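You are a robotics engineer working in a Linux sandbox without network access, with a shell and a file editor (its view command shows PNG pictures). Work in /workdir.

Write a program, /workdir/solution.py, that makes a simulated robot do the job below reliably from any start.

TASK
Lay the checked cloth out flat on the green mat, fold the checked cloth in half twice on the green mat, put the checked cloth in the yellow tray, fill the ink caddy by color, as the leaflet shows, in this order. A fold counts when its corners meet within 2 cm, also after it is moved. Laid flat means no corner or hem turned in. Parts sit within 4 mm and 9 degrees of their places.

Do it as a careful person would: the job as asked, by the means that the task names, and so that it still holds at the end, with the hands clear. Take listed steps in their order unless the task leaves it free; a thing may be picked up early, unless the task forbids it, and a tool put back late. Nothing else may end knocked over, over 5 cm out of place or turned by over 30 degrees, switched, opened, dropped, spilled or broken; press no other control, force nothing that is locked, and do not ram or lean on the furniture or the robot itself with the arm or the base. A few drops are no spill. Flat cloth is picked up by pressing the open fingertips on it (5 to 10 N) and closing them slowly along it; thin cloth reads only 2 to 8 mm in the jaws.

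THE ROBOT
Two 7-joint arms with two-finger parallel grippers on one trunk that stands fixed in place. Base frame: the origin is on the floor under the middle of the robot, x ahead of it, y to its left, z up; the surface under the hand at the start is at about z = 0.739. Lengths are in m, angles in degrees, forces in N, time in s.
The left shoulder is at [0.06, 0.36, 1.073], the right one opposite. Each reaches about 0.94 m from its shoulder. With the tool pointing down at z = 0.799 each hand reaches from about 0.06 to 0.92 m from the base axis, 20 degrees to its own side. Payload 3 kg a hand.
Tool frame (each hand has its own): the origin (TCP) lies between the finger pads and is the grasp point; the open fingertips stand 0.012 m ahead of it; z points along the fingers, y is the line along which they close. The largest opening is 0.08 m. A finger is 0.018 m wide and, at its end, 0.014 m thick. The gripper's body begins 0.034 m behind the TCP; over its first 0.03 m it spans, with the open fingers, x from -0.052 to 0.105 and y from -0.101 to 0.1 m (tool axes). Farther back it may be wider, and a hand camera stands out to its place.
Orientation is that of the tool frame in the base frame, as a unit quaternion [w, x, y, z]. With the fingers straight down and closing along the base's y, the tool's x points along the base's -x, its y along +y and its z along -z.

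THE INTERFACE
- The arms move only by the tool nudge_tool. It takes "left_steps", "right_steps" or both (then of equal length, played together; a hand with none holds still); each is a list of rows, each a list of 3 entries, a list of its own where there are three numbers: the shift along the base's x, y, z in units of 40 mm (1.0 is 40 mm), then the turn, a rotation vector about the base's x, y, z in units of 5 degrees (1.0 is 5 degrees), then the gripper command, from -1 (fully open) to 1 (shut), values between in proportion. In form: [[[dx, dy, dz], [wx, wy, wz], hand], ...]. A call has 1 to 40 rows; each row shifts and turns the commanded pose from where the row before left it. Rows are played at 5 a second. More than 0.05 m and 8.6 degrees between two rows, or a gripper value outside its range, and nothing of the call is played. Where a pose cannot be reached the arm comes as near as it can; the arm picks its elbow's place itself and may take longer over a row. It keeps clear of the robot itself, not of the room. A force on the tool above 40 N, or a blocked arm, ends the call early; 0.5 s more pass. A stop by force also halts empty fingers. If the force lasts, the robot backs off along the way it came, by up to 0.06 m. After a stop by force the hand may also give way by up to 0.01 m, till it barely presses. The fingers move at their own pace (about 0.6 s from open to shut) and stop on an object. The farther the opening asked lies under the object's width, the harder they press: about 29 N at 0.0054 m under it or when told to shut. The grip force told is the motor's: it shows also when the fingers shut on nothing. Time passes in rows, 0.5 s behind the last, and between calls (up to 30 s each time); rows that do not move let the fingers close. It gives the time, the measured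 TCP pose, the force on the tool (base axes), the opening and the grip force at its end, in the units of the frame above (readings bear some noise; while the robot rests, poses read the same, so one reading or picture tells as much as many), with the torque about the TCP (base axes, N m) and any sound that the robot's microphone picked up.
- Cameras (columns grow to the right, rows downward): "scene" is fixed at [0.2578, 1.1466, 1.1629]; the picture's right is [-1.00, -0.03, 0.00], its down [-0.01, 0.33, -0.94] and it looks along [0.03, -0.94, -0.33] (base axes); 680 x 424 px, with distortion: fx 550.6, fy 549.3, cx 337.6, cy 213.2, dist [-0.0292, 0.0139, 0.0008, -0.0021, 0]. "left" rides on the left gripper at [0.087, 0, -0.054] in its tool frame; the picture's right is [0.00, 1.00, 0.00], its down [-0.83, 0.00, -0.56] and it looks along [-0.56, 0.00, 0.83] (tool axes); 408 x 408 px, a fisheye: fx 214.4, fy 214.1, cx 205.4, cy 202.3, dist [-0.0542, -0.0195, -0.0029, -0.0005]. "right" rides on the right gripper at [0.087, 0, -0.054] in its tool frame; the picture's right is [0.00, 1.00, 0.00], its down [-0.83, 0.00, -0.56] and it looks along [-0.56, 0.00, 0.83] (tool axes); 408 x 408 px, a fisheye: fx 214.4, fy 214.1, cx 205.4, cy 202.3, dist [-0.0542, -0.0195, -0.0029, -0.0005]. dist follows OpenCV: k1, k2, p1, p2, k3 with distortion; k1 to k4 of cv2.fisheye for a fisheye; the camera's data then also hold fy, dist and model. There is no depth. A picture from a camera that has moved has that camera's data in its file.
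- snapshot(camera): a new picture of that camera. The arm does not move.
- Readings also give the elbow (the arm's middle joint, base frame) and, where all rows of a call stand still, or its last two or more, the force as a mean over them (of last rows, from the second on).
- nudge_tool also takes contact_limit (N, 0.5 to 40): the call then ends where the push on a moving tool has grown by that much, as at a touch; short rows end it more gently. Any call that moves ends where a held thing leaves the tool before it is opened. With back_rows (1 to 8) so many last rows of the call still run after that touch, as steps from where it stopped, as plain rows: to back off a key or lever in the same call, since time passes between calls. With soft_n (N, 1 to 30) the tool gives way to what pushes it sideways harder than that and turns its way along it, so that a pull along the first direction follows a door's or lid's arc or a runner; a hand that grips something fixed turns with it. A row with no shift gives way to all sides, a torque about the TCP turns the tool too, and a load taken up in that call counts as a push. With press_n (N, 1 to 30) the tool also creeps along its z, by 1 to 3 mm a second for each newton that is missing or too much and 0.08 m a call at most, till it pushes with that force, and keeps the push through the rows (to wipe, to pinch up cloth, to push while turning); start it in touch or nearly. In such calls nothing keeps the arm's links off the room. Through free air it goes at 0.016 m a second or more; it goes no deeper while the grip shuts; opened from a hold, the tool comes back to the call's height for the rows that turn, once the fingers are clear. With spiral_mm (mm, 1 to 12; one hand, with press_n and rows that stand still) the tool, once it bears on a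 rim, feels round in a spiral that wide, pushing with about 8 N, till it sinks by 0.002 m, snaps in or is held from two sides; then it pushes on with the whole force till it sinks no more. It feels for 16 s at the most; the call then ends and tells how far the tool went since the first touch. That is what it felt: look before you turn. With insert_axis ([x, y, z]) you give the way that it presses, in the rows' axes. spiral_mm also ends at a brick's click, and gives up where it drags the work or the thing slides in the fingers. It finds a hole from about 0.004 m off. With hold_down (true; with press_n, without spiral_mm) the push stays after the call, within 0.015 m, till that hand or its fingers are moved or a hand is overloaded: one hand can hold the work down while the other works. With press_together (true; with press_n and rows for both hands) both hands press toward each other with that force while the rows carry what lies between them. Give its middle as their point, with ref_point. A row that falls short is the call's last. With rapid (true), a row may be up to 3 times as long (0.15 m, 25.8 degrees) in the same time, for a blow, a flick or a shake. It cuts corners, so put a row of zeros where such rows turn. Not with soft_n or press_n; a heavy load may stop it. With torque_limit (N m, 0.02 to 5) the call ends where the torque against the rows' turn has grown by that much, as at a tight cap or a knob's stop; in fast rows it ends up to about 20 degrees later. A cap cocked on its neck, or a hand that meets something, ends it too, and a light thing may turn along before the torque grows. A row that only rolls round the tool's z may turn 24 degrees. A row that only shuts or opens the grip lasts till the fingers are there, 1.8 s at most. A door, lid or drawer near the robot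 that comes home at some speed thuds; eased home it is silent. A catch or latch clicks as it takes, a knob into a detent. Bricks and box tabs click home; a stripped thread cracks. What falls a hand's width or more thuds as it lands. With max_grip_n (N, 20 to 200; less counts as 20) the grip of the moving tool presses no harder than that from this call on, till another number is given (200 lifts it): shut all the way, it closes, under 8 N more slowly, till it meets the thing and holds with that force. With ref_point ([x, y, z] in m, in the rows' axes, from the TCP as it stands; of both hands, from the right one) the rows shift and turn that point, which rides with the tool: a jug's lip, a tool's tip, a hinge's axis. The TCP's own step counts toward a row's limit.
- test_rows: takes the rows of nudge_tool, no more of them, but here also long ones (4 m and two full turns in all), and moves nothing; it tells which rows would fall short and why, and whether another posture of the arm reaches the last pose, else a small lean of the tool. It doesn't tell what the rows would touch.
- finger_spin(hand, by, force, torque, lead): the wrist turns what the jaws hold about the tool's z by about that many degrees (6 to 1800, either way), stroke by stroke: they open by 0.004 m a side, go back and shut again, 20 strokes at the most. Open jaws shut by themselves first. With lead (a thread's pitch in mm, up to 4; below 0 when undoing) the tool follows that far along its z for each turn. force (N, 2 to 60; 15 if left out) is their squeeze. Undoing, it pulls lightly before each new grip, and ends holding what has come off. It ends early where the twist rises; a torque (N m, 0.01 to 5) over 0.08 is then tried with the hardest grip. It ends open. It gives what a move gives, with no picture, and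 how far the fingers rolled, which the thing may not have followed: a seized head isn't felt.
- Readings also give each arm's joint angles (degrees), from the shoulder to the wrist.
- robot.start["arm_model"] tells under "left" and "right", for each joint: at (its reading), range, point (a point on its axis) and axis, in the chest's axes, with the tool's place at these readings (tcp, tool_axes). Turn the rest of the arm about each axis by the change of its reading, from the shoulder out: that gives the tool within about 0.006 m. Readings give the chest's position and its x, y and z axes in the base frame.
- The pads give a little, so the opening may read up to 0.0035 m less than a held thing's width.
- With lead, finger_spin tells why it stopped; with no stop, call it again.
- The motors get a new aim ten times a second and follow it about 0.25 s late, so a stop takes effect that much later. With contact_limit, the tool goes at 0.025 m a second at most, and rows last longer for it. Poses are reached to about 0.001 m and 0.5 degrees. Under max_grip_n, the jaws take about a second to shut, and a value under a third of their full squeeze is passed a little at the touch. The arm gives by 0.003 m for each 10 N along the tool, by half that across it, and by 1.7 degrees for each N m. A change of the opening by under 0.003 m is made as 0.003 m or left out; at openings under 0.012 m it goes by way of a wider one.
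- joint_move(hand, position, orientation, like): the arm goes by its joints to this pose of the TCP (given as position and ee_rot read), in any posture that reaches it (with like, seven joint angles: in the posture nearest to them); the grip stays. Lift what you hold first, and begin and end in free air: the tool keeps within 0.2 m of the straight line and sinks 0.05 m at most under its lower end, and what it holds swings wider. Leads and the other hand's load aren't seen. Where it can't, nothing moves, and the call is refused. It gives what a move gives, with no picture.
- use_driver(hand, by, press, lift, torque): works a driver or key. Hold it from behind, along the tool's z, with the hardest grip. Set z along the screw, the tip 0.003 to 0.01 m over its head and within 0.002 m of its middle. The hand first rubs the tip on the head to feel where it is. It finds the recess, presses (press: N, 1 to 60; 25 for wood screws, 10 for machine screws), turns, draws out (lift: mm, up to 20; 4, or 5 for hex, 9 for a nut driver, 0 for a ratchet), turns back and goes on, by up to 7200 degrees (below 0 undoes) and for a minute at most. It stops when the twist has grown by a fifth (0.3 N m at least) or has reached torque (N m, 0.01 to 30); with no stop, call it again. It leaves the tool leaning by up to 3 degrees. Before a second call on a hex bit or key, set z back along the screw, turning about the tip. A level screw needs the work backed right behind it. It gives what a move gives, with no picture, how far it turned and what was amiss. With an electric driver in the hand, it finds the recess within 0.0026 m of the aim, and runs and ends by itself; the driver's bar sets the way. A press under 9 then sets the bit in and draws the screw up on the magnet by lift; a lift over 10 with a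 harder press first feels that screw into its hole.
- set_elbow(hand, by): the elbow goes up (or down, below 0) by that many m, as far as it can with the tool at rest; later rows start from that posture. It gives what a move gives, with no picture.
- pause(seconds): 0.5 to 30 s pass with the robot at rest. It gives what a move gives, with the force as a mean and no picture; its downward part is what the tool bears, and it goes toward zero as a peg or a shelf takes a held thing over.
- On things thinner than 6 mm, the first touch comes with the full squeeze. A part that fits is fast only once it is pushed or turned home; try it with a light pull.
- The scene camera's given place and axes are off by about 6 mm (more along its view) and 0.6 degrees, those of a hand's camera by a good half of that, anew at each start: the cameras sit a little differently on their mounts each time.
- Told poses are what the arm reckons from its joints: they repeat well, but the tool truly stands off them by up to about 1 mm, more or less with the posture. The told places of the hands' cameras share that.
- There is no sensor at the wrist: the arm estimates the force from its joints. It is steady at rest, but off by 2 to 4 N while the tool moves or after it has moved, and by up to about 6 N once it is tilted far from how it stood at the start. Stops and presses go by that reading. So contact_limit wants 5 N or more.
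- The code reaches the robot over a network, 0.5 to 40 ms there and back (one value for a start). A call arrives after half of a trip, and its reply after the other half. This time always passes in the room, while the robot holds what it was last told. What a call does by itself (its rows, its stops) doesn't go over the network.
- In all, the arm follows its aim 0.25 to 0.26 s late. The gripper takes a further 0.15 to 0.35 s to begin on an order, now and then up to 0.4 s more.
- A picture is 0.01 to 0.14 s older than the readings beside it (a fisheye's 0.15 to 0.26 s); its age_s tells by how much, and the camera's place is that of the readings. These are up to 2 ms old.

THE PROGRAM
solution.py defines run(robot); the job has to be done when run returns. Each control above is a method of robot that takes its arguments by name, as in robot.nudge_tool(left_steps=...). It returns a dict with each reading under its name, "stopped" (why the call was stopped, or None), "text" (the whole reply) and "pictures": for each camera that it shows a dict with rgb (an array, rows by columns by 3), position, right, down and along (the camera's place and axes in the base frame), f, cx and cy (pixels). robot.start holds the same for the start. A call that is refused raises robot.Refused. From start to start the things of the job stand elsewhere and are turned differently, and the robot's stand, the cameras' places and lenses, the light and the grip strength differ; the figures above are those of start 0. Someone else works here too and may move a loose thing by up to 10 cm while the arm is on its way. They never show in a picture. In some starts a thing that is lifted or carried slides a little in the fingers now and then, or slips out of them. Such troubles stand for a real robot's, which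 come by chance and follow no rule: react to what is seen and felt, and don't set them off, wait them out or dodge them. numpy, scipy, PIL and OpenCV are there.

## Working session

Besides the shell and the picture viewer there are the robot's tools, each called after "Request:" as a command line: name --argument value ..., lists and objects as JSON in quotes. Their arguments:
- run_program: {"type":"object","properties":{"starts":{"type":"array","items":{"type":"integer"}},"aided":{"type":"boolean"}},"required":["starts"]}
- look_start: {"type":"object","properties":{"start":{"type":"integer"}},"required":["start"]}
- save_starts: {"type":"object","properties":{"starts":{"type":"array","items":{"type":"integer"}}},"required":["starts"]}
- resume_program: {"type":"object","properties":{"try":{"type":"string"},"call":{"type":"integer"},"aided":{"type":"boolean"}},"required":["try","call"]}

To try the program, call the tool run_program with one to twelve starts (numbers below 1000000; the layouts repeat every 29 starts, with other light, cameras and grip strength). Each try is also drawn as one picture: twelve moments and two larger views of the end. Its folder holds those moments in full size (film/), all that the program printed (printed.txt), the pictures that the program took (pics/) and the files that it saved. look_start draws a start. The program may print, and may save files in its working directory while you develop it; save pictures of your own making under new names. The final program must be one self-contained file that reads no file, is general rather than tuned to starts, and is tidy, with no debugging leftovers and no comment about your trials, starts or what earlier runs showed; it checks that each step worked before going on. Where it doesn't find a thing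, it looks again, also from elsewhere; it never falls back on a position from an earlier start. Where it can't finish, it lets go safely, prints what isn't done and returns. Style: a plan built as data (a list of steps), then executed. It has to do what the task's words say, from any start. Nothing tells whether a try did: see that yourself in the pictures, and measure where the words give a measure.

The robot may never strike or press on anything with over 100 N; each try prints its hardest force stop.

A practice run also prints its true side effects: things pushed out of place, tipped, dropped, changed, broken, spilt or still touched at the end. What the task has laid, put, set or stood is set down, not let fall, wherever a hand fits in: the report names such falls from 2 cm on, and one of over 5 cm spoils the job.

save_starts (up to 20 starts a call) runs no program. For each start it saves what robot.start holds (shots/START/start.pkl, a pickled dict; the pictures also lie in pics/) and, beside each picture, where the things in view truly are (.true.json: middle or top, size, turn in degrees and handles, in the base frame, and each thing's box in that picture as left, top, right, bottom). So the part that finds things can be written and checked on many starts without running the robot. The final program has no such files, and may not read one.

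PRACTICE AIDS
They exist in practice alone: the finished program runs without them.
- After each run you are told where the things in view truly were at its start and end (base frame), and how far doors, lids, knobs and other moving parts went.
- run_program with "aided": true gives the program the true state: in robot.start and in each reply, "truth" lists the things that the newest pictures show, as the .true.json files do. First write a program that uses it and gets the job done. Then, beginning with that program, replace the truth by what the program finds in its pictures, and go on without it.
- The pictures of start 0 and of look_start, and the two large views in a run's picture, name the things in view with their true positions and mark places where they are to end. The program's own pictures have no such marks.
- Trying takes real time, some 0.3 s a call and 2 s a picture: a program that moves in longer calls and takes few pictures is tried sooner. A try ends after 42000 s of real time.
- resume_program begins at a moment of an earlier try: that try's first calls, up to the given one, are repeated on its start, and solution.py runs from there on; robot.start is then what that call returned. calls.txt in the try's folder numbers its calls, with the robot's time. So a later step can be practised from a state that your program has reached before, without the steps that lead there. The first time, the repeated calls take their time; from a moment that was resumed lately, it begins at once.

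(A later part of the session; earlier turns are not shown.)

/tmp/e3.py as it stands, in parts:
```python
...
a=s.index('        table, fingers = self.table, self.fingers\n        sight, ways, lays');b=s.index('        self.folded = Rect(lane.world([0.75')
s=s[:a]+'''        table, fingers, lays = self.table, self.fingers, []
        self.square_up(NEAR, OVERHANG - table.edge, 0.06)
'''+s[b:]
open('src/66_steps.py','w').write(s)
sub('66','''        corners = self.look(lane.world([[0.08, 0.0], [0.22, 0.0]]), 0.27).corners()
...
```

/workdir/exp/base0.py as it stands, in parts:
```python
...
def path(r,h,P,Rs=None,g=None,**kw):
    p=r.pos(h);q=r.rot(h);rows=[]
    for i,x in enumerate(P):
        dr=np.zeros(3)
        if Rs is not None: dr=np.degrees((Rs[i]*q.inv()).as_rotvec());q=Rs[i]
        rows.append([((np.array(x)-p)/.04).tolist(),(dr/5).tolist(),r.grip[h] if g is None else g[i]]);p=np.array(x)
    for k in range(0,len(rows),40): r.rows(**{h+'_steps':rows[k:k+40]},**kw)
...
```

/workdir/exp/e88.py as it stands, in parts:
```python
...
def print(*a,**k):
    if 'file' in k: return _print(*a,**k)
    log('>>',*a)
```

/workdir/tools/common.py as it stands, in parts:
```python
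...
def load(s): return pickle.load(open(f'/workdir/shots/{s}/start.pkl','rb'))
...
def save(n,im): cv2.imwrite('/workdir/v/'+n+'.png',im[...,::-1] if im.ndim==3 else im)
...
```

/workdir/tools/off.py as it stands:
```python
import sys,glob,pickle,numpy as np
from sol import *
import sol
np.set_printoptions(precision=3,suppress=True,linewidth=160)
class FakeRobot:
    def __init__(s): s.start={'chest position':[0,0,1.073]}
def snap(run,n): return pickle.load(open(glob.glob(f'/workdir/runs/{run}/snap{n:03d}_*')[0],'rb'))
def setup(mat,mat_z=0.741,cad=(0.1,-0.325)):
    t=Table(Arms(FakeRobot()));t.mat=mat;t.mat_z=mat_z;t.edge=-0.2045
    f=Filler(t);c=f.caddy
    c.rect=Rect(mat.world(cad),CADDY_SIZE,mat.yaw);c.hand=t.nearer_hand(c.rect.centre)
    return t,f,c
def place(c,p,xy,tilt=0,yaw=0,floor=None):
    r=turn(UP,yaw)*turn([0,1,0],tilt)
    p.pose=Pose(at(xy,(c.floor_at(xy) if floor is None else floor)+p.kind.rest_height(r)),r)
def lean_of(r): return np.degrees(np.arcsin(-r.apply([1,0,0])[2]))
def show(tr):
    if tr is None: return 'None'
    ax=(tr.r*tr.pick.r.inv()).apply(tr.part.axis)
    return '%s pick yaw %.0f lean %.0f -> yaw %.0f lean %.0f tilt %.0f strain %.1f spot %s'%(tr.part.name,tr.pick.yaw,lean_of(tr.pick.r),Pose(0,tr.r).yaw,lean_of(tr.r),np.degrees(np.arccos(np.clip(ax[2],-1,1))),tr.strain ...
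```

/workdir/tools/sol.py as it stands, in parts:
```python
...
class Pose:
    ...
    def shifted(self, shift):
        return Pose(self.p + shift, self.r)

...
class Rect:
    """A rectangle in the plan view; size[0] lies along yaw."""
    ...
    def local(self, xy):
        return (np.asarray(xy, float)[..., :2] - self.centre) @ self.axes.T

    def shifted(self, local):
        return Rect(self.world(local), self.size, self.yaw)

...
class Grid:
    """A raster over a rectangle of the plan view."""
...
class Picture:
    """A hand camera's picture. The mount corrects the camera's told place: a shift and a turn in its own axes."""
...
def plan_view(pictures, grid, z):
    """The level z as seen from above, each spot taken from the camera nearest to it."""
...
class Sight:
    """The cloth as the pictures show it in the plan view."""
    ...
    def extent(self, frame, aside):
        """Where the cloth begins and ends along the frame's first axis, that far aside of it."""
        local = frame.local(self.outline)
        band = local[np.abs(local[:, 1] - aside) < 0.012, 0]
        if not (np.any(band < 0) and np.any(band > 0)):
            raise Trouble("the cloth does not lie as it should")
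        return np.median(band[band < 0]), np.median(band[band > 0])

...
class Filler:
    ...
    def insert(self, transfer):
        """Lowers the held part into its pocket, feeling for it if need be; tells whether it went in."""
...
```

```bash
cd /workdir && cat src/90_plan.py src/20_camera.py; sed -n 1,60p src/00_head.py
```

```text
# ---------------------------------------------------------------- the plan

@dataclass
class Step:
    """A step of the job: its goal, how it is done and checked, and how the hands let go if it fails."""
    goal: str
    act: Callable
    holds: Callable
    attempts: int
    let_go: Callable = lambda: None
    spoils_last: bool = False


def make_plan(robot):
    table = Table(Arms(robot))
    cloth, filler = Cloth(table), Filler(table)
    release = cloth.fingers.release
    return [
        Step("find the mat and the table's edge", table.survey, lambda: table.edge is not None, 3),
        Step("lay the cloth out flat on the mat", cloth.lay_flat, cloth.is_flat, 4, release),
        Step("fold the cloth in half", cloth.fold_once, cloth.is_halved, 5, release, spoils_last=True),
        Step("fold the cloth in half again", cloth.fold_again, cloth.is_quartered, 4, release, spoils_last=True),
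        Step("put the cloth in the tray", cloth.stow, cloth.is_stowed, 3, release, spoils_last=True),
        Step("fill the ink caddy by colour", filler.fill, filler.caddy.is_filled, 14, filler.release),
        Step("take the hands clear", table.withdraw, table.hands_clear, 2),
    ]


def execute(plan, troubles):
    """Does the steps in order; after a failure it goes on from the last result that holds. Gives the steps left."""
    def attempt(action):
        try:
            return action()
        except troubles as trouble:
            print(f"Trouble: {trouble}")

    done = 0
    while done < len(plan) and plan[done].attempts:
        step = plan[done]
        step.attempts -= 1
        attempt(step.act)
        attempt(step.let_go)
        if attempt(step.holds):
            print(f"Done: {step.goal}")
            done += 1
        else:
            while plan[done].spoils_last and not attempt(plan[done - 1].holds):
                done -= 1
    return plan[done:]


def run(robot):
    *job, retreat = make_plan(robot)
    troubles = (Trouble, robot.Refused)
    for step in execute(job, troubles) + execute([retreat], troubles):
        print(f"Not done: {step.goal}")
# ---------------------------------------------------------------- cameras

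MOUNT_SPREAD = np.array([0.003] * 3 + [0.005] * 3)


class Picture:
    """A hand camera's picture. The mount corrects the camera's told place: a shift and a turn in its own axes."""
    WIDEST_RAY = 1.03
    BODY_SLOPE = 0.34
    FINGER_BOXES = ((0.011, -0.002, 0.017, -0.011, 0.015), (0.014, 0.001, 0.030, -0.040, -0.008))

    def __init__(self, data, tool, opening, mount):
        self.data, self.tool, self.opening = data, tool, opening
        self.rgb = np.asarray(data["rgb"], np.float32)
        self.focal = np.array([data["f"], data["fy"]])
        self.middle = np.array([data["cx"], data["cy"]])
        self.angles = np.linspace(0, 1.3, 400)
        self.radii = self.angles * np.polyval([*data["dist"][::-1], 1.0], self.angles ** 2)
        self.remount(mount)
        self.clear = self.unhidden_pixels()

    def remount(self, mount):
        told = Rotation.from_matrix(np.array([self.data[k] for k in ("right", "down", "along")]).T)
        self.eye = np.asarray(self.data["position"]) + told.apply(mount[:3])
        self.axes = (told * Rotation.from_rotvec(mount[3:])).as_matrix()

    def pixels(self, points):
        seen = (np.asarray(points) - self.eye) @ self.axes
        off_axis = np.maximum(np.hypot(seen[..., 0], seen[..., 1]), 1e-9)
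        radius = np.interp(np.arctan2(off_axis, seen[..., 2]), self.angles, self.radii, right=3.0)
        return self.middle + self.focal * seen[..., :2] * (radius / off_axis)[..., None]

    def rays(self, pixels):
        spread = (np.asarray(pixels, float) - self.middle) / self.focal
        radius = np.maximum(np.linalg.norm(spread, axis=-1, keepdims=True), 1e-9)
        angle = np.interp(radius, self.radii, self.angles)
        return np.concatenate([spread / radius * np.sin(angle), np.cos(angle)], -1) @ self.axes.T

    def on_level(self, pixels, z):
        rays = self.rays(pixels)
        return self.eye + rays * ((z - self.eye[2]) / np.minimum(rays[..., 2:], -1e-3))

    def unhidden_pixels(self):
        """The pixels inside the lens's circle that neither the fingers nor the gripper's body cover."""
        clear = np.zeros(self.rgb.shape[:2], np.uint8)
        radius = self.focal[0] * np.interp(self.WIDEST_RAY, self.angles, self.radii)
        cv2.circle(clear, tuple(np.round(self.middle).astype(int).tolist()), int(radius), 1, -1)
        for side, (half, inner, outer, back, front) in product((1, -1), self.FINGER_BOXES):
            box = np.array(list(product((-half, half), (inner, outer), (back, front))))
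            box[:, 1] = side * (box[:, 1] + self.opening / 2)
            corners = self.pixels(self.tool.p + self.tool.r.apply(box))
            cv2.fillConvexPoly(clear, cv2.convexHull(np.round(corners).astype(np.int32)), 0)
        rays = self.rays(np.stack(np.indices(clear.shape)[::-1], -1)) @ self.tool.r.as_matrix()
        clear[rays[..., 2] < -self.BODY_SLOPE * rays[..., 0]] = 0
        return clear

    def colours(self, points):
        """The colours seen at a 2-D array of points, and which of the points are in view."""
        pixels = self.pixels(points).astype(np.float32)
        return (cv2.remap(self.rgb, pixels, None, cv2.INTER_LINEAR, borderMode=cv2.BORDER_REPLICATE),
                cv2.remap(self.clear, pixels, None, cv2.INTER_NEAREST) > 0)


def plan_view(pictures, grid, z):
    """The level z as seen from above, each spot taken from the camera nearest to it."""
    rgb = np.zeros(grid.shape + (3,), np.float32)
    best = np.full(grid.shape, np.inf)
    points = at(grid.xy, z)
    for picture in pictures:
        colours, seen = picture.colours(points)
        distance = np.where(seen, np.linalg.norm(points - picture.eye, axis=-1), np.inf)
        rgb[distance < best] = colours[distance < best]
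        best = np.minimum(best, distance)
    return rgb, np.isfinite(best)


"""Lay out, fold twice and stow the checked cloth, then fill the ink caddy by colour.

Lengths are in metres and angles in degrees, in the robot's base frame.
"""
from collections.abc import Callable
from contextlib import suppress
from dataclasses import dataclass, replace
from functools import cache
from itertools import product

import cv2
import numpy as np
from scipy import ndimage
from scipy.optimize import least_squares, minimize
from scipy.spatial import cKDTree
from scipy.spatial.transform import Rotation

HANDS = ("left", "right")
OTHER = {"left": "right", "right": "left"}
SIDE = {"left": 1.0, "right": -1.0}
UP = np.array([0.0, 0.0, 1.0])
ROUGH_TABLE_Z = 0.739
FULL_OPENING = 0.08
FINGERTIP = 0.013
FINGER_WIDTH = 0.018
FINGER_THICKNESS = 0.014
CAMERA = np.array([0.087, 0.0, -0.054])
BODY_CORNERS = np.array(list(product((-0.052, 0.105), (-0.101, 0.101), (-0.034, -0.1))))


class Trouble(Exception):
    """Something did not go as it should."""
```

```bash
cd /workdir && cat > tools/a177.py <<'EOF'
import sys; sys.path.insert(0,'tools')
from off import *
for s in (417,418,423,400,403,406,407,408):
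    run=f'177_start{s}'
    print('==',s)
    for tag in ('taken','pre','pre2','post'):
        d=pickle.load(open(f'runs/{run}/{tag}.pkl','rb'))
        g=Rect(d['goal'][0],np.ones(2),d['goal'][1]);c=d['c']
        if tag=='taken': print(d['hand'],d['tilt'],round(d['opening'],4),[k for k in c] if s==417 else '')
        oc=np.array(c['own_corners'])
        print(tag,d['n'],(g.local(oc[:,:2])*1000).round().tolist(),'z',((oc[:,2]-d['mat_z'])*1000).round().tolist(),'centre',(g.local(np.array(c.get('centre',c.get('middle')))[:2])*1000).round(), np.round(c.get('size'),3))
EOF
python3 tools/a177.py; python3 - <<'EOF'
import pickle,glob
d=pickle.load(open(glob.glob('/workdir/runs/177_start417/snap037_*')[0],'rb'))
print(type(d), d.keys() if isinstance(d,dict) else dir(d))
EOF
```

```text
== 417
left -34 0.0026 ['name', 'centre', 'corners', 'top_z', 'own_corners', 'lies_open']
<class 'dict'> dict_keys(['stopped', 'text', 'taken', 'truth', 'pictures', 'tool', 'opening', 'mount', 'clock', 'table'])Traceback (most recent call last):
  File "/workdir/tools/a177.py", line 11, in <module>
    print(tag,d['n'],(g.local(oc[:,:2])*1000).round().tolist(),'z',((oc[:,2]-d['mat_z'])*1000).round().tolist(),'centre',(g.local(np.array(c.get('centre',c.get('middle')))[:2])*1000).round(), np.round(c.get('size'),3))
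                                                                                                                                                                                                ~~~~~~~~^^^^^^^^^^^^^^^^^
    return _wrapfunc(a, 'round', decimals=decimals, out=out)
    return _wrapit(obj, method, *args, **kwds)
    result = getattr(arr, method)(*args, **kwds)
TypeError: unsupported operand type(s) for *: 'NoneType' and 'float'
```

```bash
cd /workdir && sed -i "s/, np.round(c.get('size'),3))/, 'box',(g.local(np.array(c['corners'])[:,:2])*1000).round().tolist())/" tools/a177.py && python3 tools/a177.py
```

```text
== 417
left -34 0.0026 ['name', 'centre', 'corners', 'top_z', 'own_corners', 'lies_open']
taken 35 [[37.0, -71.0], [-265.0, -56.0], [-260.0, -62.0], [33.0, -62.0]] z [1.0, 10.0, 9.0, 3.0] centre [-115.    7.] box [[37.0, -71.0], [30.0, 79.0], [-262.0, 78.0], [-260.0, -62.0]]
pre 36 [[37.0, -71.0], [16.0, -61.0], [15.0, -65.0], [33.0, -62.0]] z [1.0, 27.0, 21.0, 3.0] centre [-44.   6.] box [[37.0, -71.0], [31.0, 79.0], [-115.0, 80.0], [-112.0, -71.0]]
pre2 39 [[37.0, -71.0], [16.0, -61.0], [15.0, -65.0], [33.0, -62.0]] z [1.0, 27.0, 21.0, 3.0] centre [-44.   6.] box [[37.0, -71.0], [31.0, 79.0], [-115.0, 80.0], [-112.0, -71.0]]
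post 40 [[37.0, -71.0], [22.0, -62.0], [21.0, -65.0], [33.0, -62.0]] z [1.0, 7.0, 5.0, 3.0] centre [-43.   6.] box [[37.0, -71.0], [30.0, 79.0], [-115.0, 80.0], [-112.0, -70.0]]
== 418
left -34 0.0027 
taken 35 [[39.0, -71.0], [-261.0, -59.0], [-259.0, -64.0], [36.0, -63.0]] z [1.0, 14.0, 12.0, 3.0] centre [-114.    5.] box [[39.0, -71.0], [32.0, 79.0], [-260.0, 76.0], [-259.0, -64.0]]
pre 36 [[39.0, -71.0], [23.0, -61.0], [24.0, -64.0], [36.0, -63.0]] z [1.0, 29.0, 20.0, 3.0] centre [-40.   5.] box [[39.0, -71.0], [32.0, 79.0], [-113.0, 78.0], [-110.0, -72.0]]
pre2 39 [[39.0, -71.0], [23.0, -61.0], [24.0, -64.0], [36.0, -63.0]] z [1.0, 29.0, 20.0, 3.0] centre [-40.   5.] box [[39.0, -71.0], [32.0, 79.0], [-113.0, 78.0], [-110.0, -72.0]]
post 40 [[39.0, -71.0], [25.0, -62.0], [27.0, -62.0], [36.0, -63.0]] z [1.0, 7.0, 5.0, 3.0] centre [-40.   5.] box [[39.0, -71.0], [32.0, 79.0], [-113.0, 78.0], [-110.0, -72.0]]
== 423
left -34 0.0031 
taken 37 [[35.0, -74.0], [-264.0, -67.0], [-265.0, -62.0], [31.0, -63.0]] z [1.0, 19.0, 24.0, 3.0] centre [-120.    4.] box [[35.0, -74.0], [27.0, 77.0], [-267.0, 80.0], [-264.0, -67.0]]
pre 38 [[36.0, -74.0], [19.0, -70.0], [20.0, -66.0], [31.0, -63.0]] z [1.0, 39.0, 41.0, 3.0] centre [-40.   4.] box [[36.0, -74.0], [27.0, 77.0], [-105.0, 80.0], [-110.0, -72.0]]
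pre2 41 [[36.0, -74.0], [18.0, -70.0], [20.0, -66.0], [31.0, -63.0]] z [1.0, 39.0, 42.0, 3.0] centre [-40.   4.] box [[36.0, -74.0], [27.0, 77.0], [-105.0, 80.0], [-110.0, -72.0]]
post 42 [[36.0, -74.0], [28.0, -71.0], [33.0, -64.0], [31.0, -63.0]] z [1.0, 8.0, 7.0, 3.0] centre [-40.   4.] box [[36.0, -74.0], [34.0, 77.0], [-107.0, 79.0], [-111.0, -72.0]]
== 400
right -10 0.0028 
taken 40 [[38.0, -70.0], [-266.0, -57.0], [-264.0, -64.0], [31.0, -63.0]] z [1.0, 7.0, 11.0, 3.0] centre [-117.    6.] box [[38.0, -70.0], [28.0, 81.0], [-265.0, 75.0], [-264.0, -64.0]]
pre 41 [[38.0, -70.0], [9.0, -65.0], [15.0, -71.0], [31.0, -63.0]] z [1.0, 47.0, 42.0, 3.0] centre [-39.   5.] box [[38.0, -70.0], [28.0, 81.0], [-103.0, 80.0], [-110.0, -70.0]]
pre2 44 [[38.0, -70.0], [9.0, -65.0], [15.0, -71.0], [31.0, -63.0]] z [1.0, 47.0, 42.0, 3.0] centre [-39.   5.] box [[38.0, -70.0], [28.0, 81.0], [-103.0, 80.0], [-110.0, -70.0]]
post 45 [[38.0, -70.0], [33.0, -66.0], [37.0, -69.0], [31.0, -63.0]] z [1.0, 8.0, 6.0, 3.0] centre [-36.   5.] box [[45.0, 70.0], [-103.0, 80.0], [-110.0, -70.0], [38.0, -70.0]]
== 403
left -34 0.0029 
taken 37 [[38.0, -71.0], [-264.0, -63.0], [-262.0, -66.0], [35.0, -62.0]] z [2.0, 15.0, 17.0, 3.0] centre [-117.    5.] box [[38.0, -71.0], [29.0, 80.0], [-265.0, 77.0], [-262.0, -66.0]]
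pre 38 [[38.0, -70.0], [17.0, -66.0], [26.0, -67.0], [35.0, -62.0]] z [2.0, 43.0, 28.0, 3.0] centre [-39.   5.] box [[38.0, -70.0], [29.0, 80.0], [-107.0, 80.0], [-111.0, -72.0]]
pre2 41 [[38.0, -70.0], [17.0, -66.0], [26.0, -67.0], [35.0, -62.0]] z [2.0, 43.0, 28.0, 3.0] centre [-39.   5.] box [[38.0, -70.0], [29.0, 80.0], [-107.0, 80.0], [-111.0, -72.0]]
post 42 [[38.0, -71.0], [34.0, -69.0], [38.0, -65.0], [35.0, -62.0]] z [2.0, 8.0, 6.0, 3.0] centre [-36.   4.] box [[45.0, 67.0], [-103.0, 80.0], [-109.0, -72.0], [38.0, -71.0]]
== 406
right -34 0.0028 
taken 35 [[31.0, -71.0], [-269.0, -60.0], [-268.0, -63.0], [29.0, -62.0]] z [2.0, 17.0, 19.0, 4.0] centre [-122.    6.] box [[31.0, -71.0], [24.0, 79.0], [-268.0, 80.0], [-268.0, -63.0]]
pre 36 [[31.0, -71.0], [14.0, -65.0], [15.0, -67.0], [29.0, -62.0]] z [2.0, 33.0, 31.0, 4.0] centre [-46.   5.] box [[31.0, -71.0], [24.0, 79.0], [-114.0, 79.0], [-117.0, -72.0]]
pre2 39 [[31.0, -71.0], [14.0, -65.0], [16.0, -66.0], [29.0, -62.0]] z [2.0, 32.0, 30.0, 4.0] centre [-46.   5.] box [[31.0, -71.0], [24.0, 79.0], [-114.0, 79.0], [-117.0, -72.0]]
post 40 [[31.0, -71.0], [27.0, -68.0], [31.0, -66.0], [29.0, -62.0]] z [2.0, 9.0, 7.0, 4.0] centre [-42.   5.] box [[31.0, -71.0], [35.0, 75.0], [-110.0, 79.0], [-116.0, -72.0]]
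== 407
left -34 0.0028 
taken 35 [[30.0, -73.0], [-269.0, -62.0], [-268.0, -62.0], [26.0, -62.0]] z [1.0, 17.0, 20.0, 3.0] centre [-124.    6.] box [[30.0, -73.0], [23.0, 78.0], [-272.0, 82.0], [-269.0, -62.0]]
pre 36 [[31.0, -73.0], [15.0, -67.0], [17.0, -67.0], [27.0, -62.0]] z [1.0, 42.0, 37.0, 3.0] centre [-45.   5.] box [[31.0, -73.0], [23.0, 78.0], [-109.0, 80.0], [-116.0, -72.0]]
pre2 39 [[31.0, -73.0], [15.0, -66.0], [18.0, -67.0], [27.0, -62.0]] z [1.0, 42.0, 37.0, 3.0] centre [-45.   5.] box [[31.0, -73.0], [23.0, 77.0], [-109.0, 80.0], [-116.0, -72.0]]
post 40 [[31.0, -73.0], [32.0, -68.0], [35.0, -65.0], [26.0, -62.0]] z [1.0, 8.0, 7.0, 3.0] centre [-41.   4.] box [[31.0, -73.0], [36.0, 78.0], [-109.0, 80.0], [-112.0, -72.0]]
== 408
left -18 0.0026 
taken 35 [[28.0, -73.0], [-271.0, -64.0], [-269.0, -65.0], [25.0, -63.0]] z [2.0, 21.0, 24.0, 4.0] centre [-126.    5.] box [[28.0, -73.0], [21.0, 79.0], [-272.0, 80.0], [-271.0, -64.0]]
pre 36 [[28.0, -72.0], [13.0, -67.0], [17.0, -68.0], [26.0, -63.0]] z [2.0, 50.0, 46.0, 4.0] centre [-41.   4.] box [[28.0, -72.0], [21.0, 79.0], [-106.0, 80.0], [-109.0, -73.0]]
pre2 39 [[28.0, -72.0], [13.0, -67.0], [19.0, -67.0], [25.0, -63.0]] z [2.0, 50.0, 46.0, 4.0] centre [-41.   5.] box [[28.0, -72.0], [21.0, 79.0], [-106.0, 80.0], [-109.0, -73.0]]
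post 40 [[28.0, -73.0], [42.0, -69.0], [45.0, -67.0], [25.0, -63.0]] z [2.0, 8.0, 7.0, 3.0] centre [-36.   4.] box [[45.0, -67.0], [49.0, 78.0], [-103.0, 80.0], [-106.0, -73.0]]
```

```bash
cd /workdir && cat > tools/b177.py <<'EOF'
import sys; sys.path.insert(0,'tools')
from off import *
from PIL import Image
rows=[]
for s in (417,418,423,400,403,406,407,408):
    run=f'177_start{s}'
    d=pickle.load(open(f'runs/{run}/pre.pkl','rb'))
    ims=[]
    for k in (1,2):
        sn=snap(run,d['n']+k); p=list(sn['pictures'].values())[0]
        ims.append(np.asarray(p['rgb'],np.uint8))
    rows.append(np.vstack(ims))
Image.fromarray(np.vstack([np.hstack(rows[:4]),np.hstack(rows[4:])])).save('v/a.png')
EOF
python3 tools/b177.py
```

```text
(no output)
```

View /workdir/v/a.png

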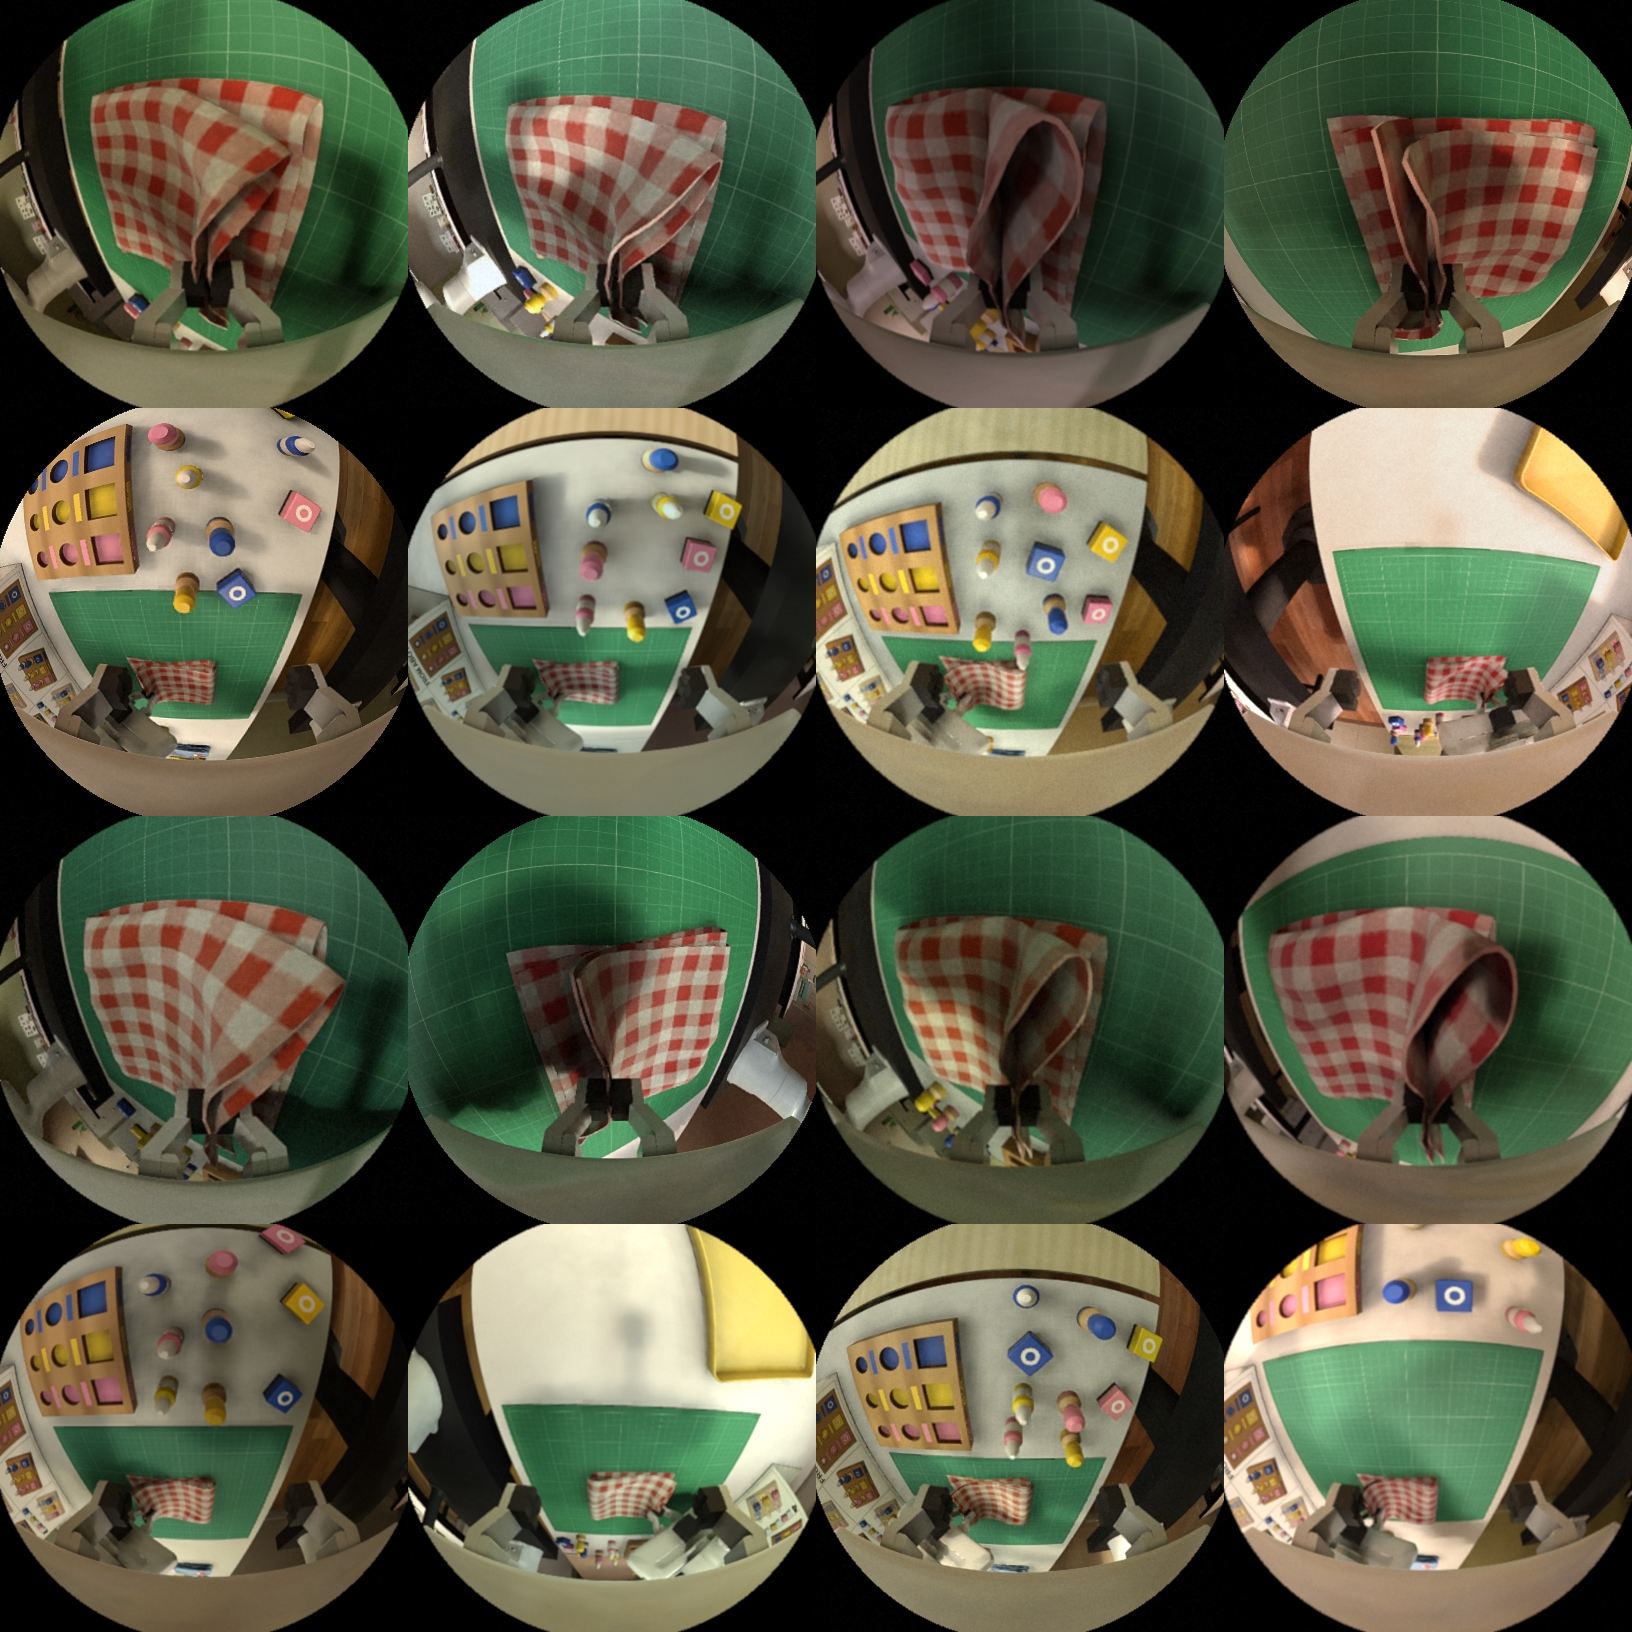

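```bash
cd /workdir && cat exp/dev.py | head -70; cat > tools/c177.py <<'EOF'
import sys; sys.path.insert(0,'tools')
from off import *
from PIL import Image
ims=[]
for run in sorted(sum([glob.glob(f'runs/{r}_start*') for r in sys.argv[1:]],[])):
    run=run[5:]
    d=pickle.load(open(f'runs/{run}/pre.pkl','rb')); post=pickle.load(open(f'runs/{run}/post.pkl','rb'))
    g=Rect(d['goal'][0],np.ones(2),d['goal'][1])
    oc=g.local(np.array(post['c']['own_corners'])[:,:2])*1000
    err=oc[1:3,0].mean()-oc[[0,3],0].mean()
    sn=snap(run,d['n']+1); h=d['hand']
    if run.endswith('400'): print(type(sn['table']),sn['table'], sn['mount'], sn['tool'])
    break
EOF
python3 tools/c177.py 177; grep -n "def pic" -A12 tools/*.py | grep -v sol.py | head -40
```

```text
# ---- development hooks
import pickle, os, time, sys, traceback
_T0 = time.time(); _N = [0]; TRUTH = {}
np.set_printoptions(precision=4, suppress=True, linewidth=200)
def log(*a):
    with open('log.txt', 'a') as f: print(*a, file=f)
_picture = Arms.picture
def _pic(self, hand):
    o = self.robot.snapshot(camera=hand)
    for t in o.get('truth') or []: TRUTH.setdefault(t['name'], {}).update(t)
    p = Picture(o["pictures"][hand], self.pose(hand), self.opening(hand), self.mount[hand])
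    names = [f.name for f in traceback.extract_stack()[:-1] if f.filename == __file__ or 'solution' in f.filename]
    names = [n for n in names if n not in ('run', 'look_at', 'look_from', '<listcomp>', '<lambda>', '_w')]
    _N[0] += 1; p.number = _N[0]
    pickle.dump(dict(o, tool=(p.tool.p, p.tool.r.as_quat()), opening=p.opening, mount=self.mount[hand], clock=self.state['clock'], table=getattr(self, 'tab', None) and self.tab.mat and (self.tab.mat.centre, self.tab.mat.size, self.tab.mat.yaw, self.tab.mat_z)),
                open('snap%03d_%s_%s.pkl' % (_N[0], hand[0], '.'.join(names[-2:])), 'wb'))
    return p
Arms.picture = _pic
_play = Arms.play
def _pl(self, tracks, **k):
    s = _play(self, tracks, **k)
    extra = [l for l in self.state['text'].split('\n') if not l.startswith(('stops so far', 'left_', 'right_', 'chest', 'clock', 'left joints', 'right joints'))]
    with open('moves.txt', 'a') as f:
        print('%.1f' % self.state['clock'], '%.0f' % (time.time() - _T0), '.'.join(x.name for x in traceback.extract_stack()[-5:-1]), k, *[(h, len(t), t[-1][0].p, self.pose(h).p, '%.1f' % self.pose(h).gap(t[-1][0])[1], self.opening(h), self.state[h + '_gripper_force'], self.state[h + '_contact_force'], self.state[h + '_joint angles']) for h, t in tracks.items()], extra, file=f)
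    if extra and 'as much as was asked' not in extra[0] and not ('press_n' in k and 'left the tool' in extra[0]): log('   !! %.1f' % self.state['clock'], '.'.join(x.name for x in traceback.extract_stack()[-4:-1]), ' | '.join(extra)[:110])
    return s
Arms.play = _pl
_tinit = Table.__init__
def _ti(self, arms): _tinit(self, arms); arms.tab = self
Table.__init__ = _ti
_survey = Table.survey
def _sv(self):
    key = '/workdir/exp/cal_%s.pkl' % os.getcwd().split('start')[-1]
    if self.arms.robot.start.get('clock', 1) > 0:
        c, s, y, self.mat_z, self.arms.mount = pickle.load(open(key, 'rb')); self.mat = Rect(c, s, y); self.edge = -0.2045
        self.arms.asked_opening = {h: self.arms.opening(h) if self.arms.state[h + '_gripper_force'] < 2 else 0 for h in HANDS}
        return
    _survey(self)
    pickle.dump((self.mat.centre, self.mat.size, self.mat.yaw, self.mat_z, self.arms.mount), open(key, 'wb'))
    log('survey', self.mat, '%.4f' % self.mat_z, self.arms.mount, TRUTH.get('green mat'))
Table.survey = _sv
def true_cloth():
    return np.array(TRUTH['checked cloth']['own_corners']) if 'checked cloth' in TRUTH else None
def mm(v): return str((np.asarray(v) * 1000).round().astype(int).tolist()).replace(' ', '')
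def variant():
    k = int(open('/workdir/exp/k').read()); open('/workdir/exp/k', 'w').write(str(k + 1)); return k
def scene(a, tag='', focus=None, zoom=70, quietly=False):
    o = a.robot.snapshot(camera='scene')
    for t in o.get('truth') or []: TRUTH.setdefault(t['name'], {}).update(t)
    _N[0] += 1
    c = TRUTH.get('checked cloth')
    if focus is None and c: focus = np.array(c['centre']) + [0, 0, 0.02]
    pickle.dump(dict(o, focus=focus, zoom=zoom), open('snap%03d_s_%s.pkl' % (_N[0], tag), 'wb'))
    if c and tag and not quietly: log('  #%d %s' % (_N[0], tag), (true_cloth() * 1000).round().astype(int).tolist(), 'top', c['top_z'], 'open', c['lies_open'])
    return true_cloth()
def quiet(f):
    def _w(robot):
        try: f(robot)
        except Exception as e:
            open('crash.txt', 'w').write(traceback.format_exc()); print('CRASH', repr(e), [(x.name, x.lineno) for x in traceback.extract_tb(e.__traceback__)[-4:]])
    return _w
def fold_report():
    c = true_cloth() * 1000
    m, t = TRUTH['green mat'], TRUTH.get('yellow tray')
    ref = t if t and np.linalg.norm(c.mean(0)[:2] / 1000 - (t.get('centre') or t['top'])[:2]) < 0.14 else m
    c = np.c_[Rect(np.zeros(2), 0, wrap(ref['yaw'], 90)).local(c), c[:, 2]]
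    D = np.linalg.norm(c[:, None] - c, axis=-1); P = np.linalg.norm((c[:, None] - c)[..., :2], axis=-1)
    if D.max() < 90: return 'ALL4 %.0f ' % D.max() + mm((c[[2, 3, 0]] - c[1]) / 1000) + ' x%.0f' % c[0, 0]
    for pairs in (((0, 1), (3, 2)), ((0, 3), (1, 2))):
        if max(D[p] for p in pairs) < 90: return 'HALF ' + mm([(c[i] - c[j]) / 1000 for i, j in pairs])
<class 'tuple'> (array([0.659, 0.003]), array([0.367, 0.407]), np.float64(-3.7011354617694647), np.float64(0.7412)) [ 0.002  0.001  0.005 -0.01   0.004  0.005] (array([ 0.69 , -0.059,  0.781]), array([-0.684,  0.724,  0.063, -0.06 ]))
tools/common.py:22:def pic(o): return list(o['pictures'].values())[0]
tools/common.py-23-def project(p,P):
tools/common.py-24-    d=np.asarray(P,float)-p['position'];x=d@np.array(p['right']);y=d@np.array(p['down']);z=d@np.array(p['along'])
tools/common.py-25-    k=p['dist']
tools/common.py-26-    if p['model']=='fisheye':
tools/common.py-27-        r=np.hypot(x,y)+1e-12;t=np.arctan2(r,z);td=t*(1+k[0]*t**2+k[1]*t**4+k[2]*t**6+k[3]*t**8);td=np.where(t>1.35,9,td)
tools/common.py-28-        u=x/r*td;v=y/r*td
tools/common.py-29-    else:
tools/common.py-30-        z=np.maximum(z,1e-3);a=x/z;b=y/z;r2=a*a+b*b;f=1+k[0]*r2+k[1]*r2**2
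tools/common.py-31-        u=a*f+2*k[2]*a*b+k[3]*(r2+2*a*a);v=b*f+k[2]*(r2+2*b*b)+2*k[3]*a*b
tools/common.py-32-    return np.stack([p['cx']+p['f']*u,p['cy']+p['fy']*v],-1)
tools/common.py-33-def plane(p,c,ex,ey,w,h,res):
tools/common.py-34-    a=(np.arange(int(w/res))*res-w/2);b=(np.arange(int(h/res))*res-h/2)
--
tools/rp.py:6:def pic(run,name,t,opening=0.08):
tools/rp.py-7-    if isinstance(name,int): name=[n for n in names(run) if int(n.split('_')[0])==name][0]
tools/rp.py-8-    d=json.load(open(f'/workdir/runs/{run}/pics/{name}.json'));d['rgb']=np.array(Image.open(f'/workdir/runs/{run}/pics/{name}.png').convert('RGB'))
tools/rp.py-9-    R=Rotation.from_matrix(np.array([d[k] for k in ('right','down','along')]).T@CT.T)
tools/rp.py-10-    return Picture(d,Pose(np.array(d['position'])-R.apply(CAMERA),R),opening,t.arms.mount[name.split('_')[1]])
tools/rp.py-11-def replay(run,mat,mat_z,first):
tools/rp.py-12-    t,f,c=setup(mat,mat_z);N=[n for n in names(run) if not n.startswith('000')]
tools/rp.py-13-    views={}
tools/rp.py-14-    for n in N[2:10]: views.setdefault(n.split('_')[1],[]).append(pic(run,n,t))
tools/rp.py-15-    t.fit_cameras(views,True)
tools/rp.py-16-    k=[int(n.split('_')[0]) for n in N].index(first);it=iter(N[k:])
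tools/rp.py-17-    t.look_at=t.look_from=lambda *a,**k: pic(run,next(it),t)
tools/rp.py-18-    c.rect=None;c.hand=N[k].split('_')[1];c.find();c.fit_camera();c.find()
--
--
```

```bash
cd /workdir && cat > tools/c177.py <<'EOF'
import sys; sys.path.insert(0,'tools')
from off import *
from PIL import Image
ims=[];rows=[]
for run in sorted(sum([glob.glob(f'runs/{r}_start*') for r in sys.argv[1:]],[])):
    run=run[5:]
    try: d=pickle.load(open(f'runs/{run}/pre.pkl','rb')); post=pickle.load(open(f'runs/{run}/post.pkl','rb'))
    except FileNotFoundError: continue
    g=Rect(d['goal'][0],np.ones(2),d['goal'][1])
    oc=g.local(np.array(post['c']['own_corners'])[:,:2])*1000
    err=oc[1:3,0].mean()-oc[[0,3],0].mean()
    sn=snap(run,d['n']+1); h=d['hand']
    t,_,_=setup(Rect(*sn['table'][:3]),sn['table'][3])
    P=Picture(sn['pictures'][h],Pose(sn['tool'][0],Rotation.from_quat(sn['tool'][1])),sn['opening'],sn['mount'])
    side=np.sign(g.local(P.eye)[1])
    f=g.shifted([-0.04,0])
    S=Sight(t,[P],0.008);S2=Sight(t,[P],0.004)
    def ex(S,a,k):
        try: return S.extent(f,a)[k]*1000-40
        except Trouble: return np.nan
    near=np.array([ex(S,side*a,0) for a in (-0.04,-0.02,0,0.02,0.04,0.055)]);far=np.array([ex(S2,side*a,1) for a in (0,0.02,0.04,0.055)])
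    b=oc[[0,3],0].mean()
    print(run,h,d['tilt'],side,'eye',(g.local(P.eye)*1000).round(),round((P.eye[2]-t.mat_z)*1000),'err %5.1f'%err,'bottom %.1f'%b,'near-b',(near-b).round(1),'far-b',(far-b).round(1))
    rows.append([err,*(near-b)])
    G=Grid(Rect(f.centre,np.array([0.2,0.2]),f.yaw),0.0005);rgb,seen=plan_view([P],G,t.mat_z+0.008)
    ims.append(np.clip(rgb*seen[...,None],0,255).astype(np.uint8))
A=np.array(rows)
for k in range(1,7):
    ok=np.isfinite(A[:,k]);c=np.polyfit(A[ok,k],A[ok,0],1);print(k,c,np.std(A[ok,0]-np.polyval(c,A[ok,k])))
ims+= [ims[0]*0]*(-len(ims)%4)
Image.fromarray(np.vstack([np.hstack(ims[i:i+4]) for i in range(0,len(ims),4)])).save('v/a.png')
EOF
python3 tools/c177.py 177
```

```text
177_start400 right -10 -1.0 eye [  9. -83.] 88 err   0.6 bottom 34.5 near-b [-166.7 -163.1 -160.2 -158.8 -157.4 -147.1] far-b [-13.9  -4.3  -2.9 -35.3]
177_start403 left -34 1.0 eye [32. 85.] 78 err  -0.1 bottom 36.1 near-b [ -88.5 -181.4 -185.1 -179.8 -179.8 -173.8] far-b [-20.9  -4.3  -0.5   1.7]
177_start406 right -34 -1.0 eye [ 36. -91.] 86 err  -1.0 bottom 30.0 near-b [   nan -173.9 -171.2 -167.2 -166.  -158.8] far-b [-14.9  -3.6  -2.6 -41.2]
177_start407 left -34 1.0 eye [40. 91.] 82 err   5.1 bottom 28.5 near-b [ -83.4 -188.  -182.5 -180.7 -179.7 -175. ] far-b [-8.6 -1.5 -2.6 -2.5]
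177_start408 left -18 1.0 eye [21. 84.] 89 err  16.6 bottom 26.5 near-b [-160.5 -163.1 -162.8 -160.3 -162.2 -162. ] far-b [-8.4  5.5  8.1  4.6]
177_start417 left -34 1.0 eye [36. 81.] 83 err -13.4 bottom 35.0 near-b [   nan -158.  -159.8 -161.6 -161.2 -159.4] far-b [-21.2  -2.6  -2.1  -2. ]
177_start418 left -34 1.0 eye [37. 91.] 85 err -11.6 bottom 37.5 near-b [   nan -151.1 -152.4 -156.1 -155.8 -152.5] far-b [-21.9  -4.6  -4.3  -4.1]
177_start423 left -34 1.0 eye [41. 83.] 73 err  -3.0 bottom 33.5 near-b [   nan -189.7 -189.  -182.2 -185.1 -182.1] far-b [-21.7  -5.2  -5.1  -5.1]
1 [-0.067 -2.855] 6.155813577934911
2 [ -0.205 -35.943] 8.374869885079406
3 [ -0.172 -30.092] 8.541224297670185
4 [ -0.14  -24.379] 8.702657217019375
5 [ -0.156 -27.163] 8.65862118303168
6 [ -0.156 -26.333] 8.642284564925218
```

View /workdir/v/a.png

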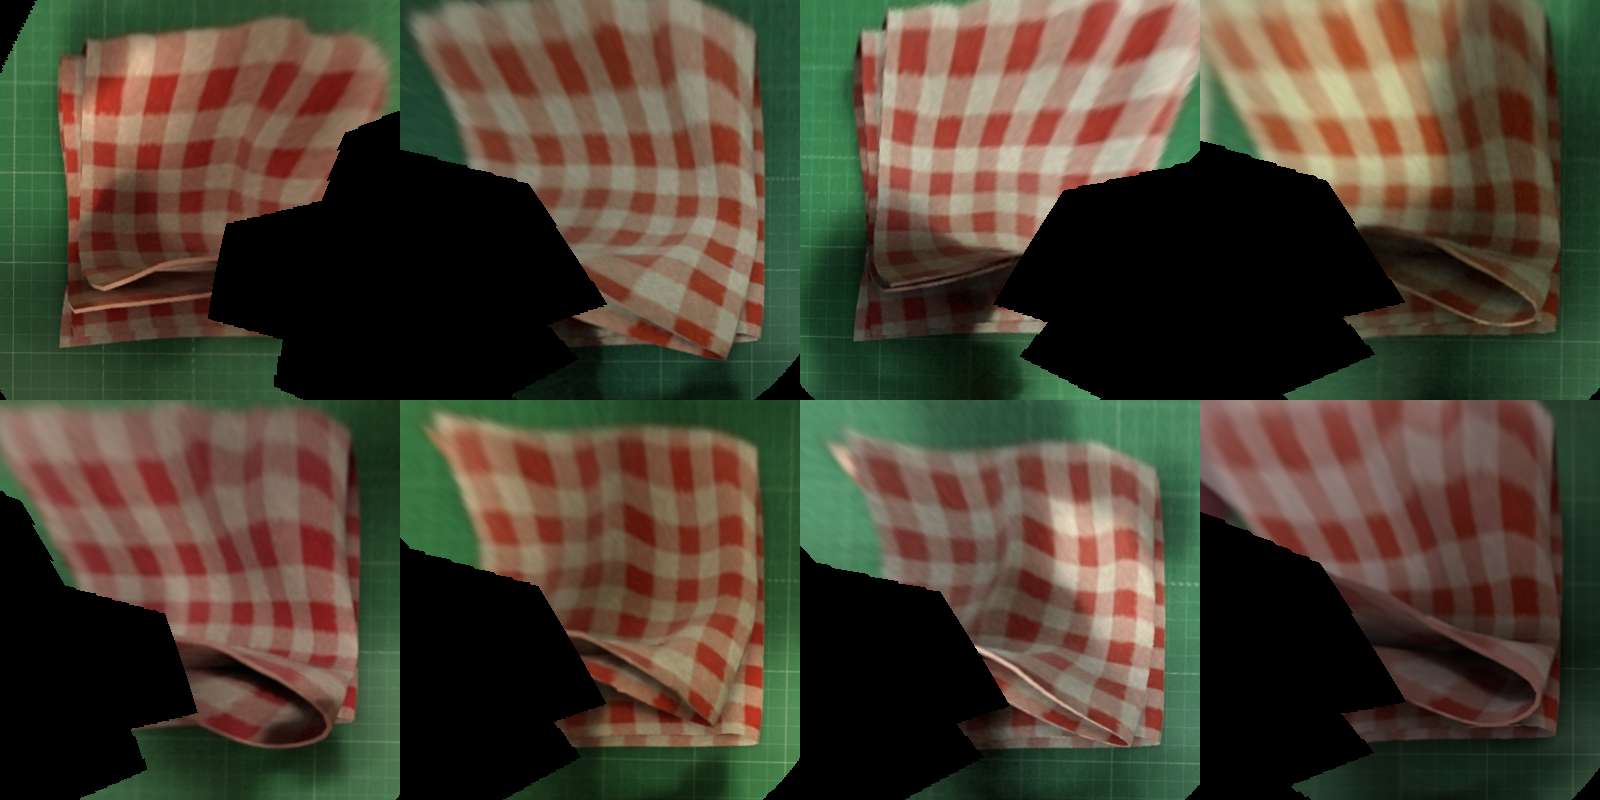

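```bash
cd /workdir && sed -e "s/sn=snap(run,d\['n'\]+1); h=d\['hand'\]/sn=snap(run,d['n']+2); h=OTHER[d['hand']]/" -e "s/(-0.04,-0.02,0,0.02,0.04,0.055)/(-0.05,-0.03,0,0.02,0.04,0.055)/" tools/c177.py > tools/d177.py && python3 tools/d177.py 177
```

```text
177_start400 left -10 1.0 eye [-102.  355.] 213 err   0.6 bottom 34.5 near-b [-132.  -148.3 -145.2 -145.1 -144.2 -143.3] far-b [-1.1 -1.  -2.4 -5.3]
177_start403 right -34 -1.0 eye [-102. -348.] 213 err  -0.1 bottom 36.1 near-b [-146.  -127.3 -105.6 -152.9 -153.  -151.5] far-b [ 1.6  0.1 -1.4 -1.5]
177_start406 left -34 1.0 eye [-76. 349.] 208 err  -1.0 bottom 30.0 near-b [   nan    nan -125.2 -118.5 -150.7 -149.8] far-b [nan nan nan nan]
177_start407 right -34 -1.0 eye [ -97. -352.] 215 err   5.1 bottom 28.5 near-b [-121.   -91.4    nan    nan    nan    nan] far-b [nan nan nan nan]
177_start408 right -18 -1.0 eye [-100. -354.] 214 err  16.6 bottom 26.5 near-b [-136.6 -136.8 -137.3 -137.6 -137.9 -138. ] far-b [ 0.8  0.4 -1.4 -1.5]
177_start417 right -34 -1.0 eye [-101. -348.] 211 err -13.4 bottom 35.0 near-b [-150.5 -149.6 -150.  -151.8 -150.8 -151. ] far-b [ -4.3  -4.8  -5.3 -47.8]
177_start418 right -34 -1.0 eye [-105. -354.] 215 err -11.6 bottom 37.5 near-b [-148.1 -148.5 -149.2 -148.2 -137.9 -148.8] far-b [ 3.9  3.4 -0.  -0.1]
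177_start423 right -34 -1.0 eye [ -99. -346.] 212 err  -3.0 bottom 33.5 near-b [-141.6 -143.2 -143.2 -144.7 -144.8 -135.1] far-b [-2.2 -3.7 -5.3 -5.3]
1 [ 0.62  85.546] 7.299184742788382
2 [ 0.215 28.226] 8.462474938483622
3 [ 0.206 26.395] 8.588465911744464
4 [ 0.3   41.093] 8.503819525092231
5 [ 0.487 69.269] 8.677735933424207
6 [  0.802 114.915] 7.6654670240420355
```

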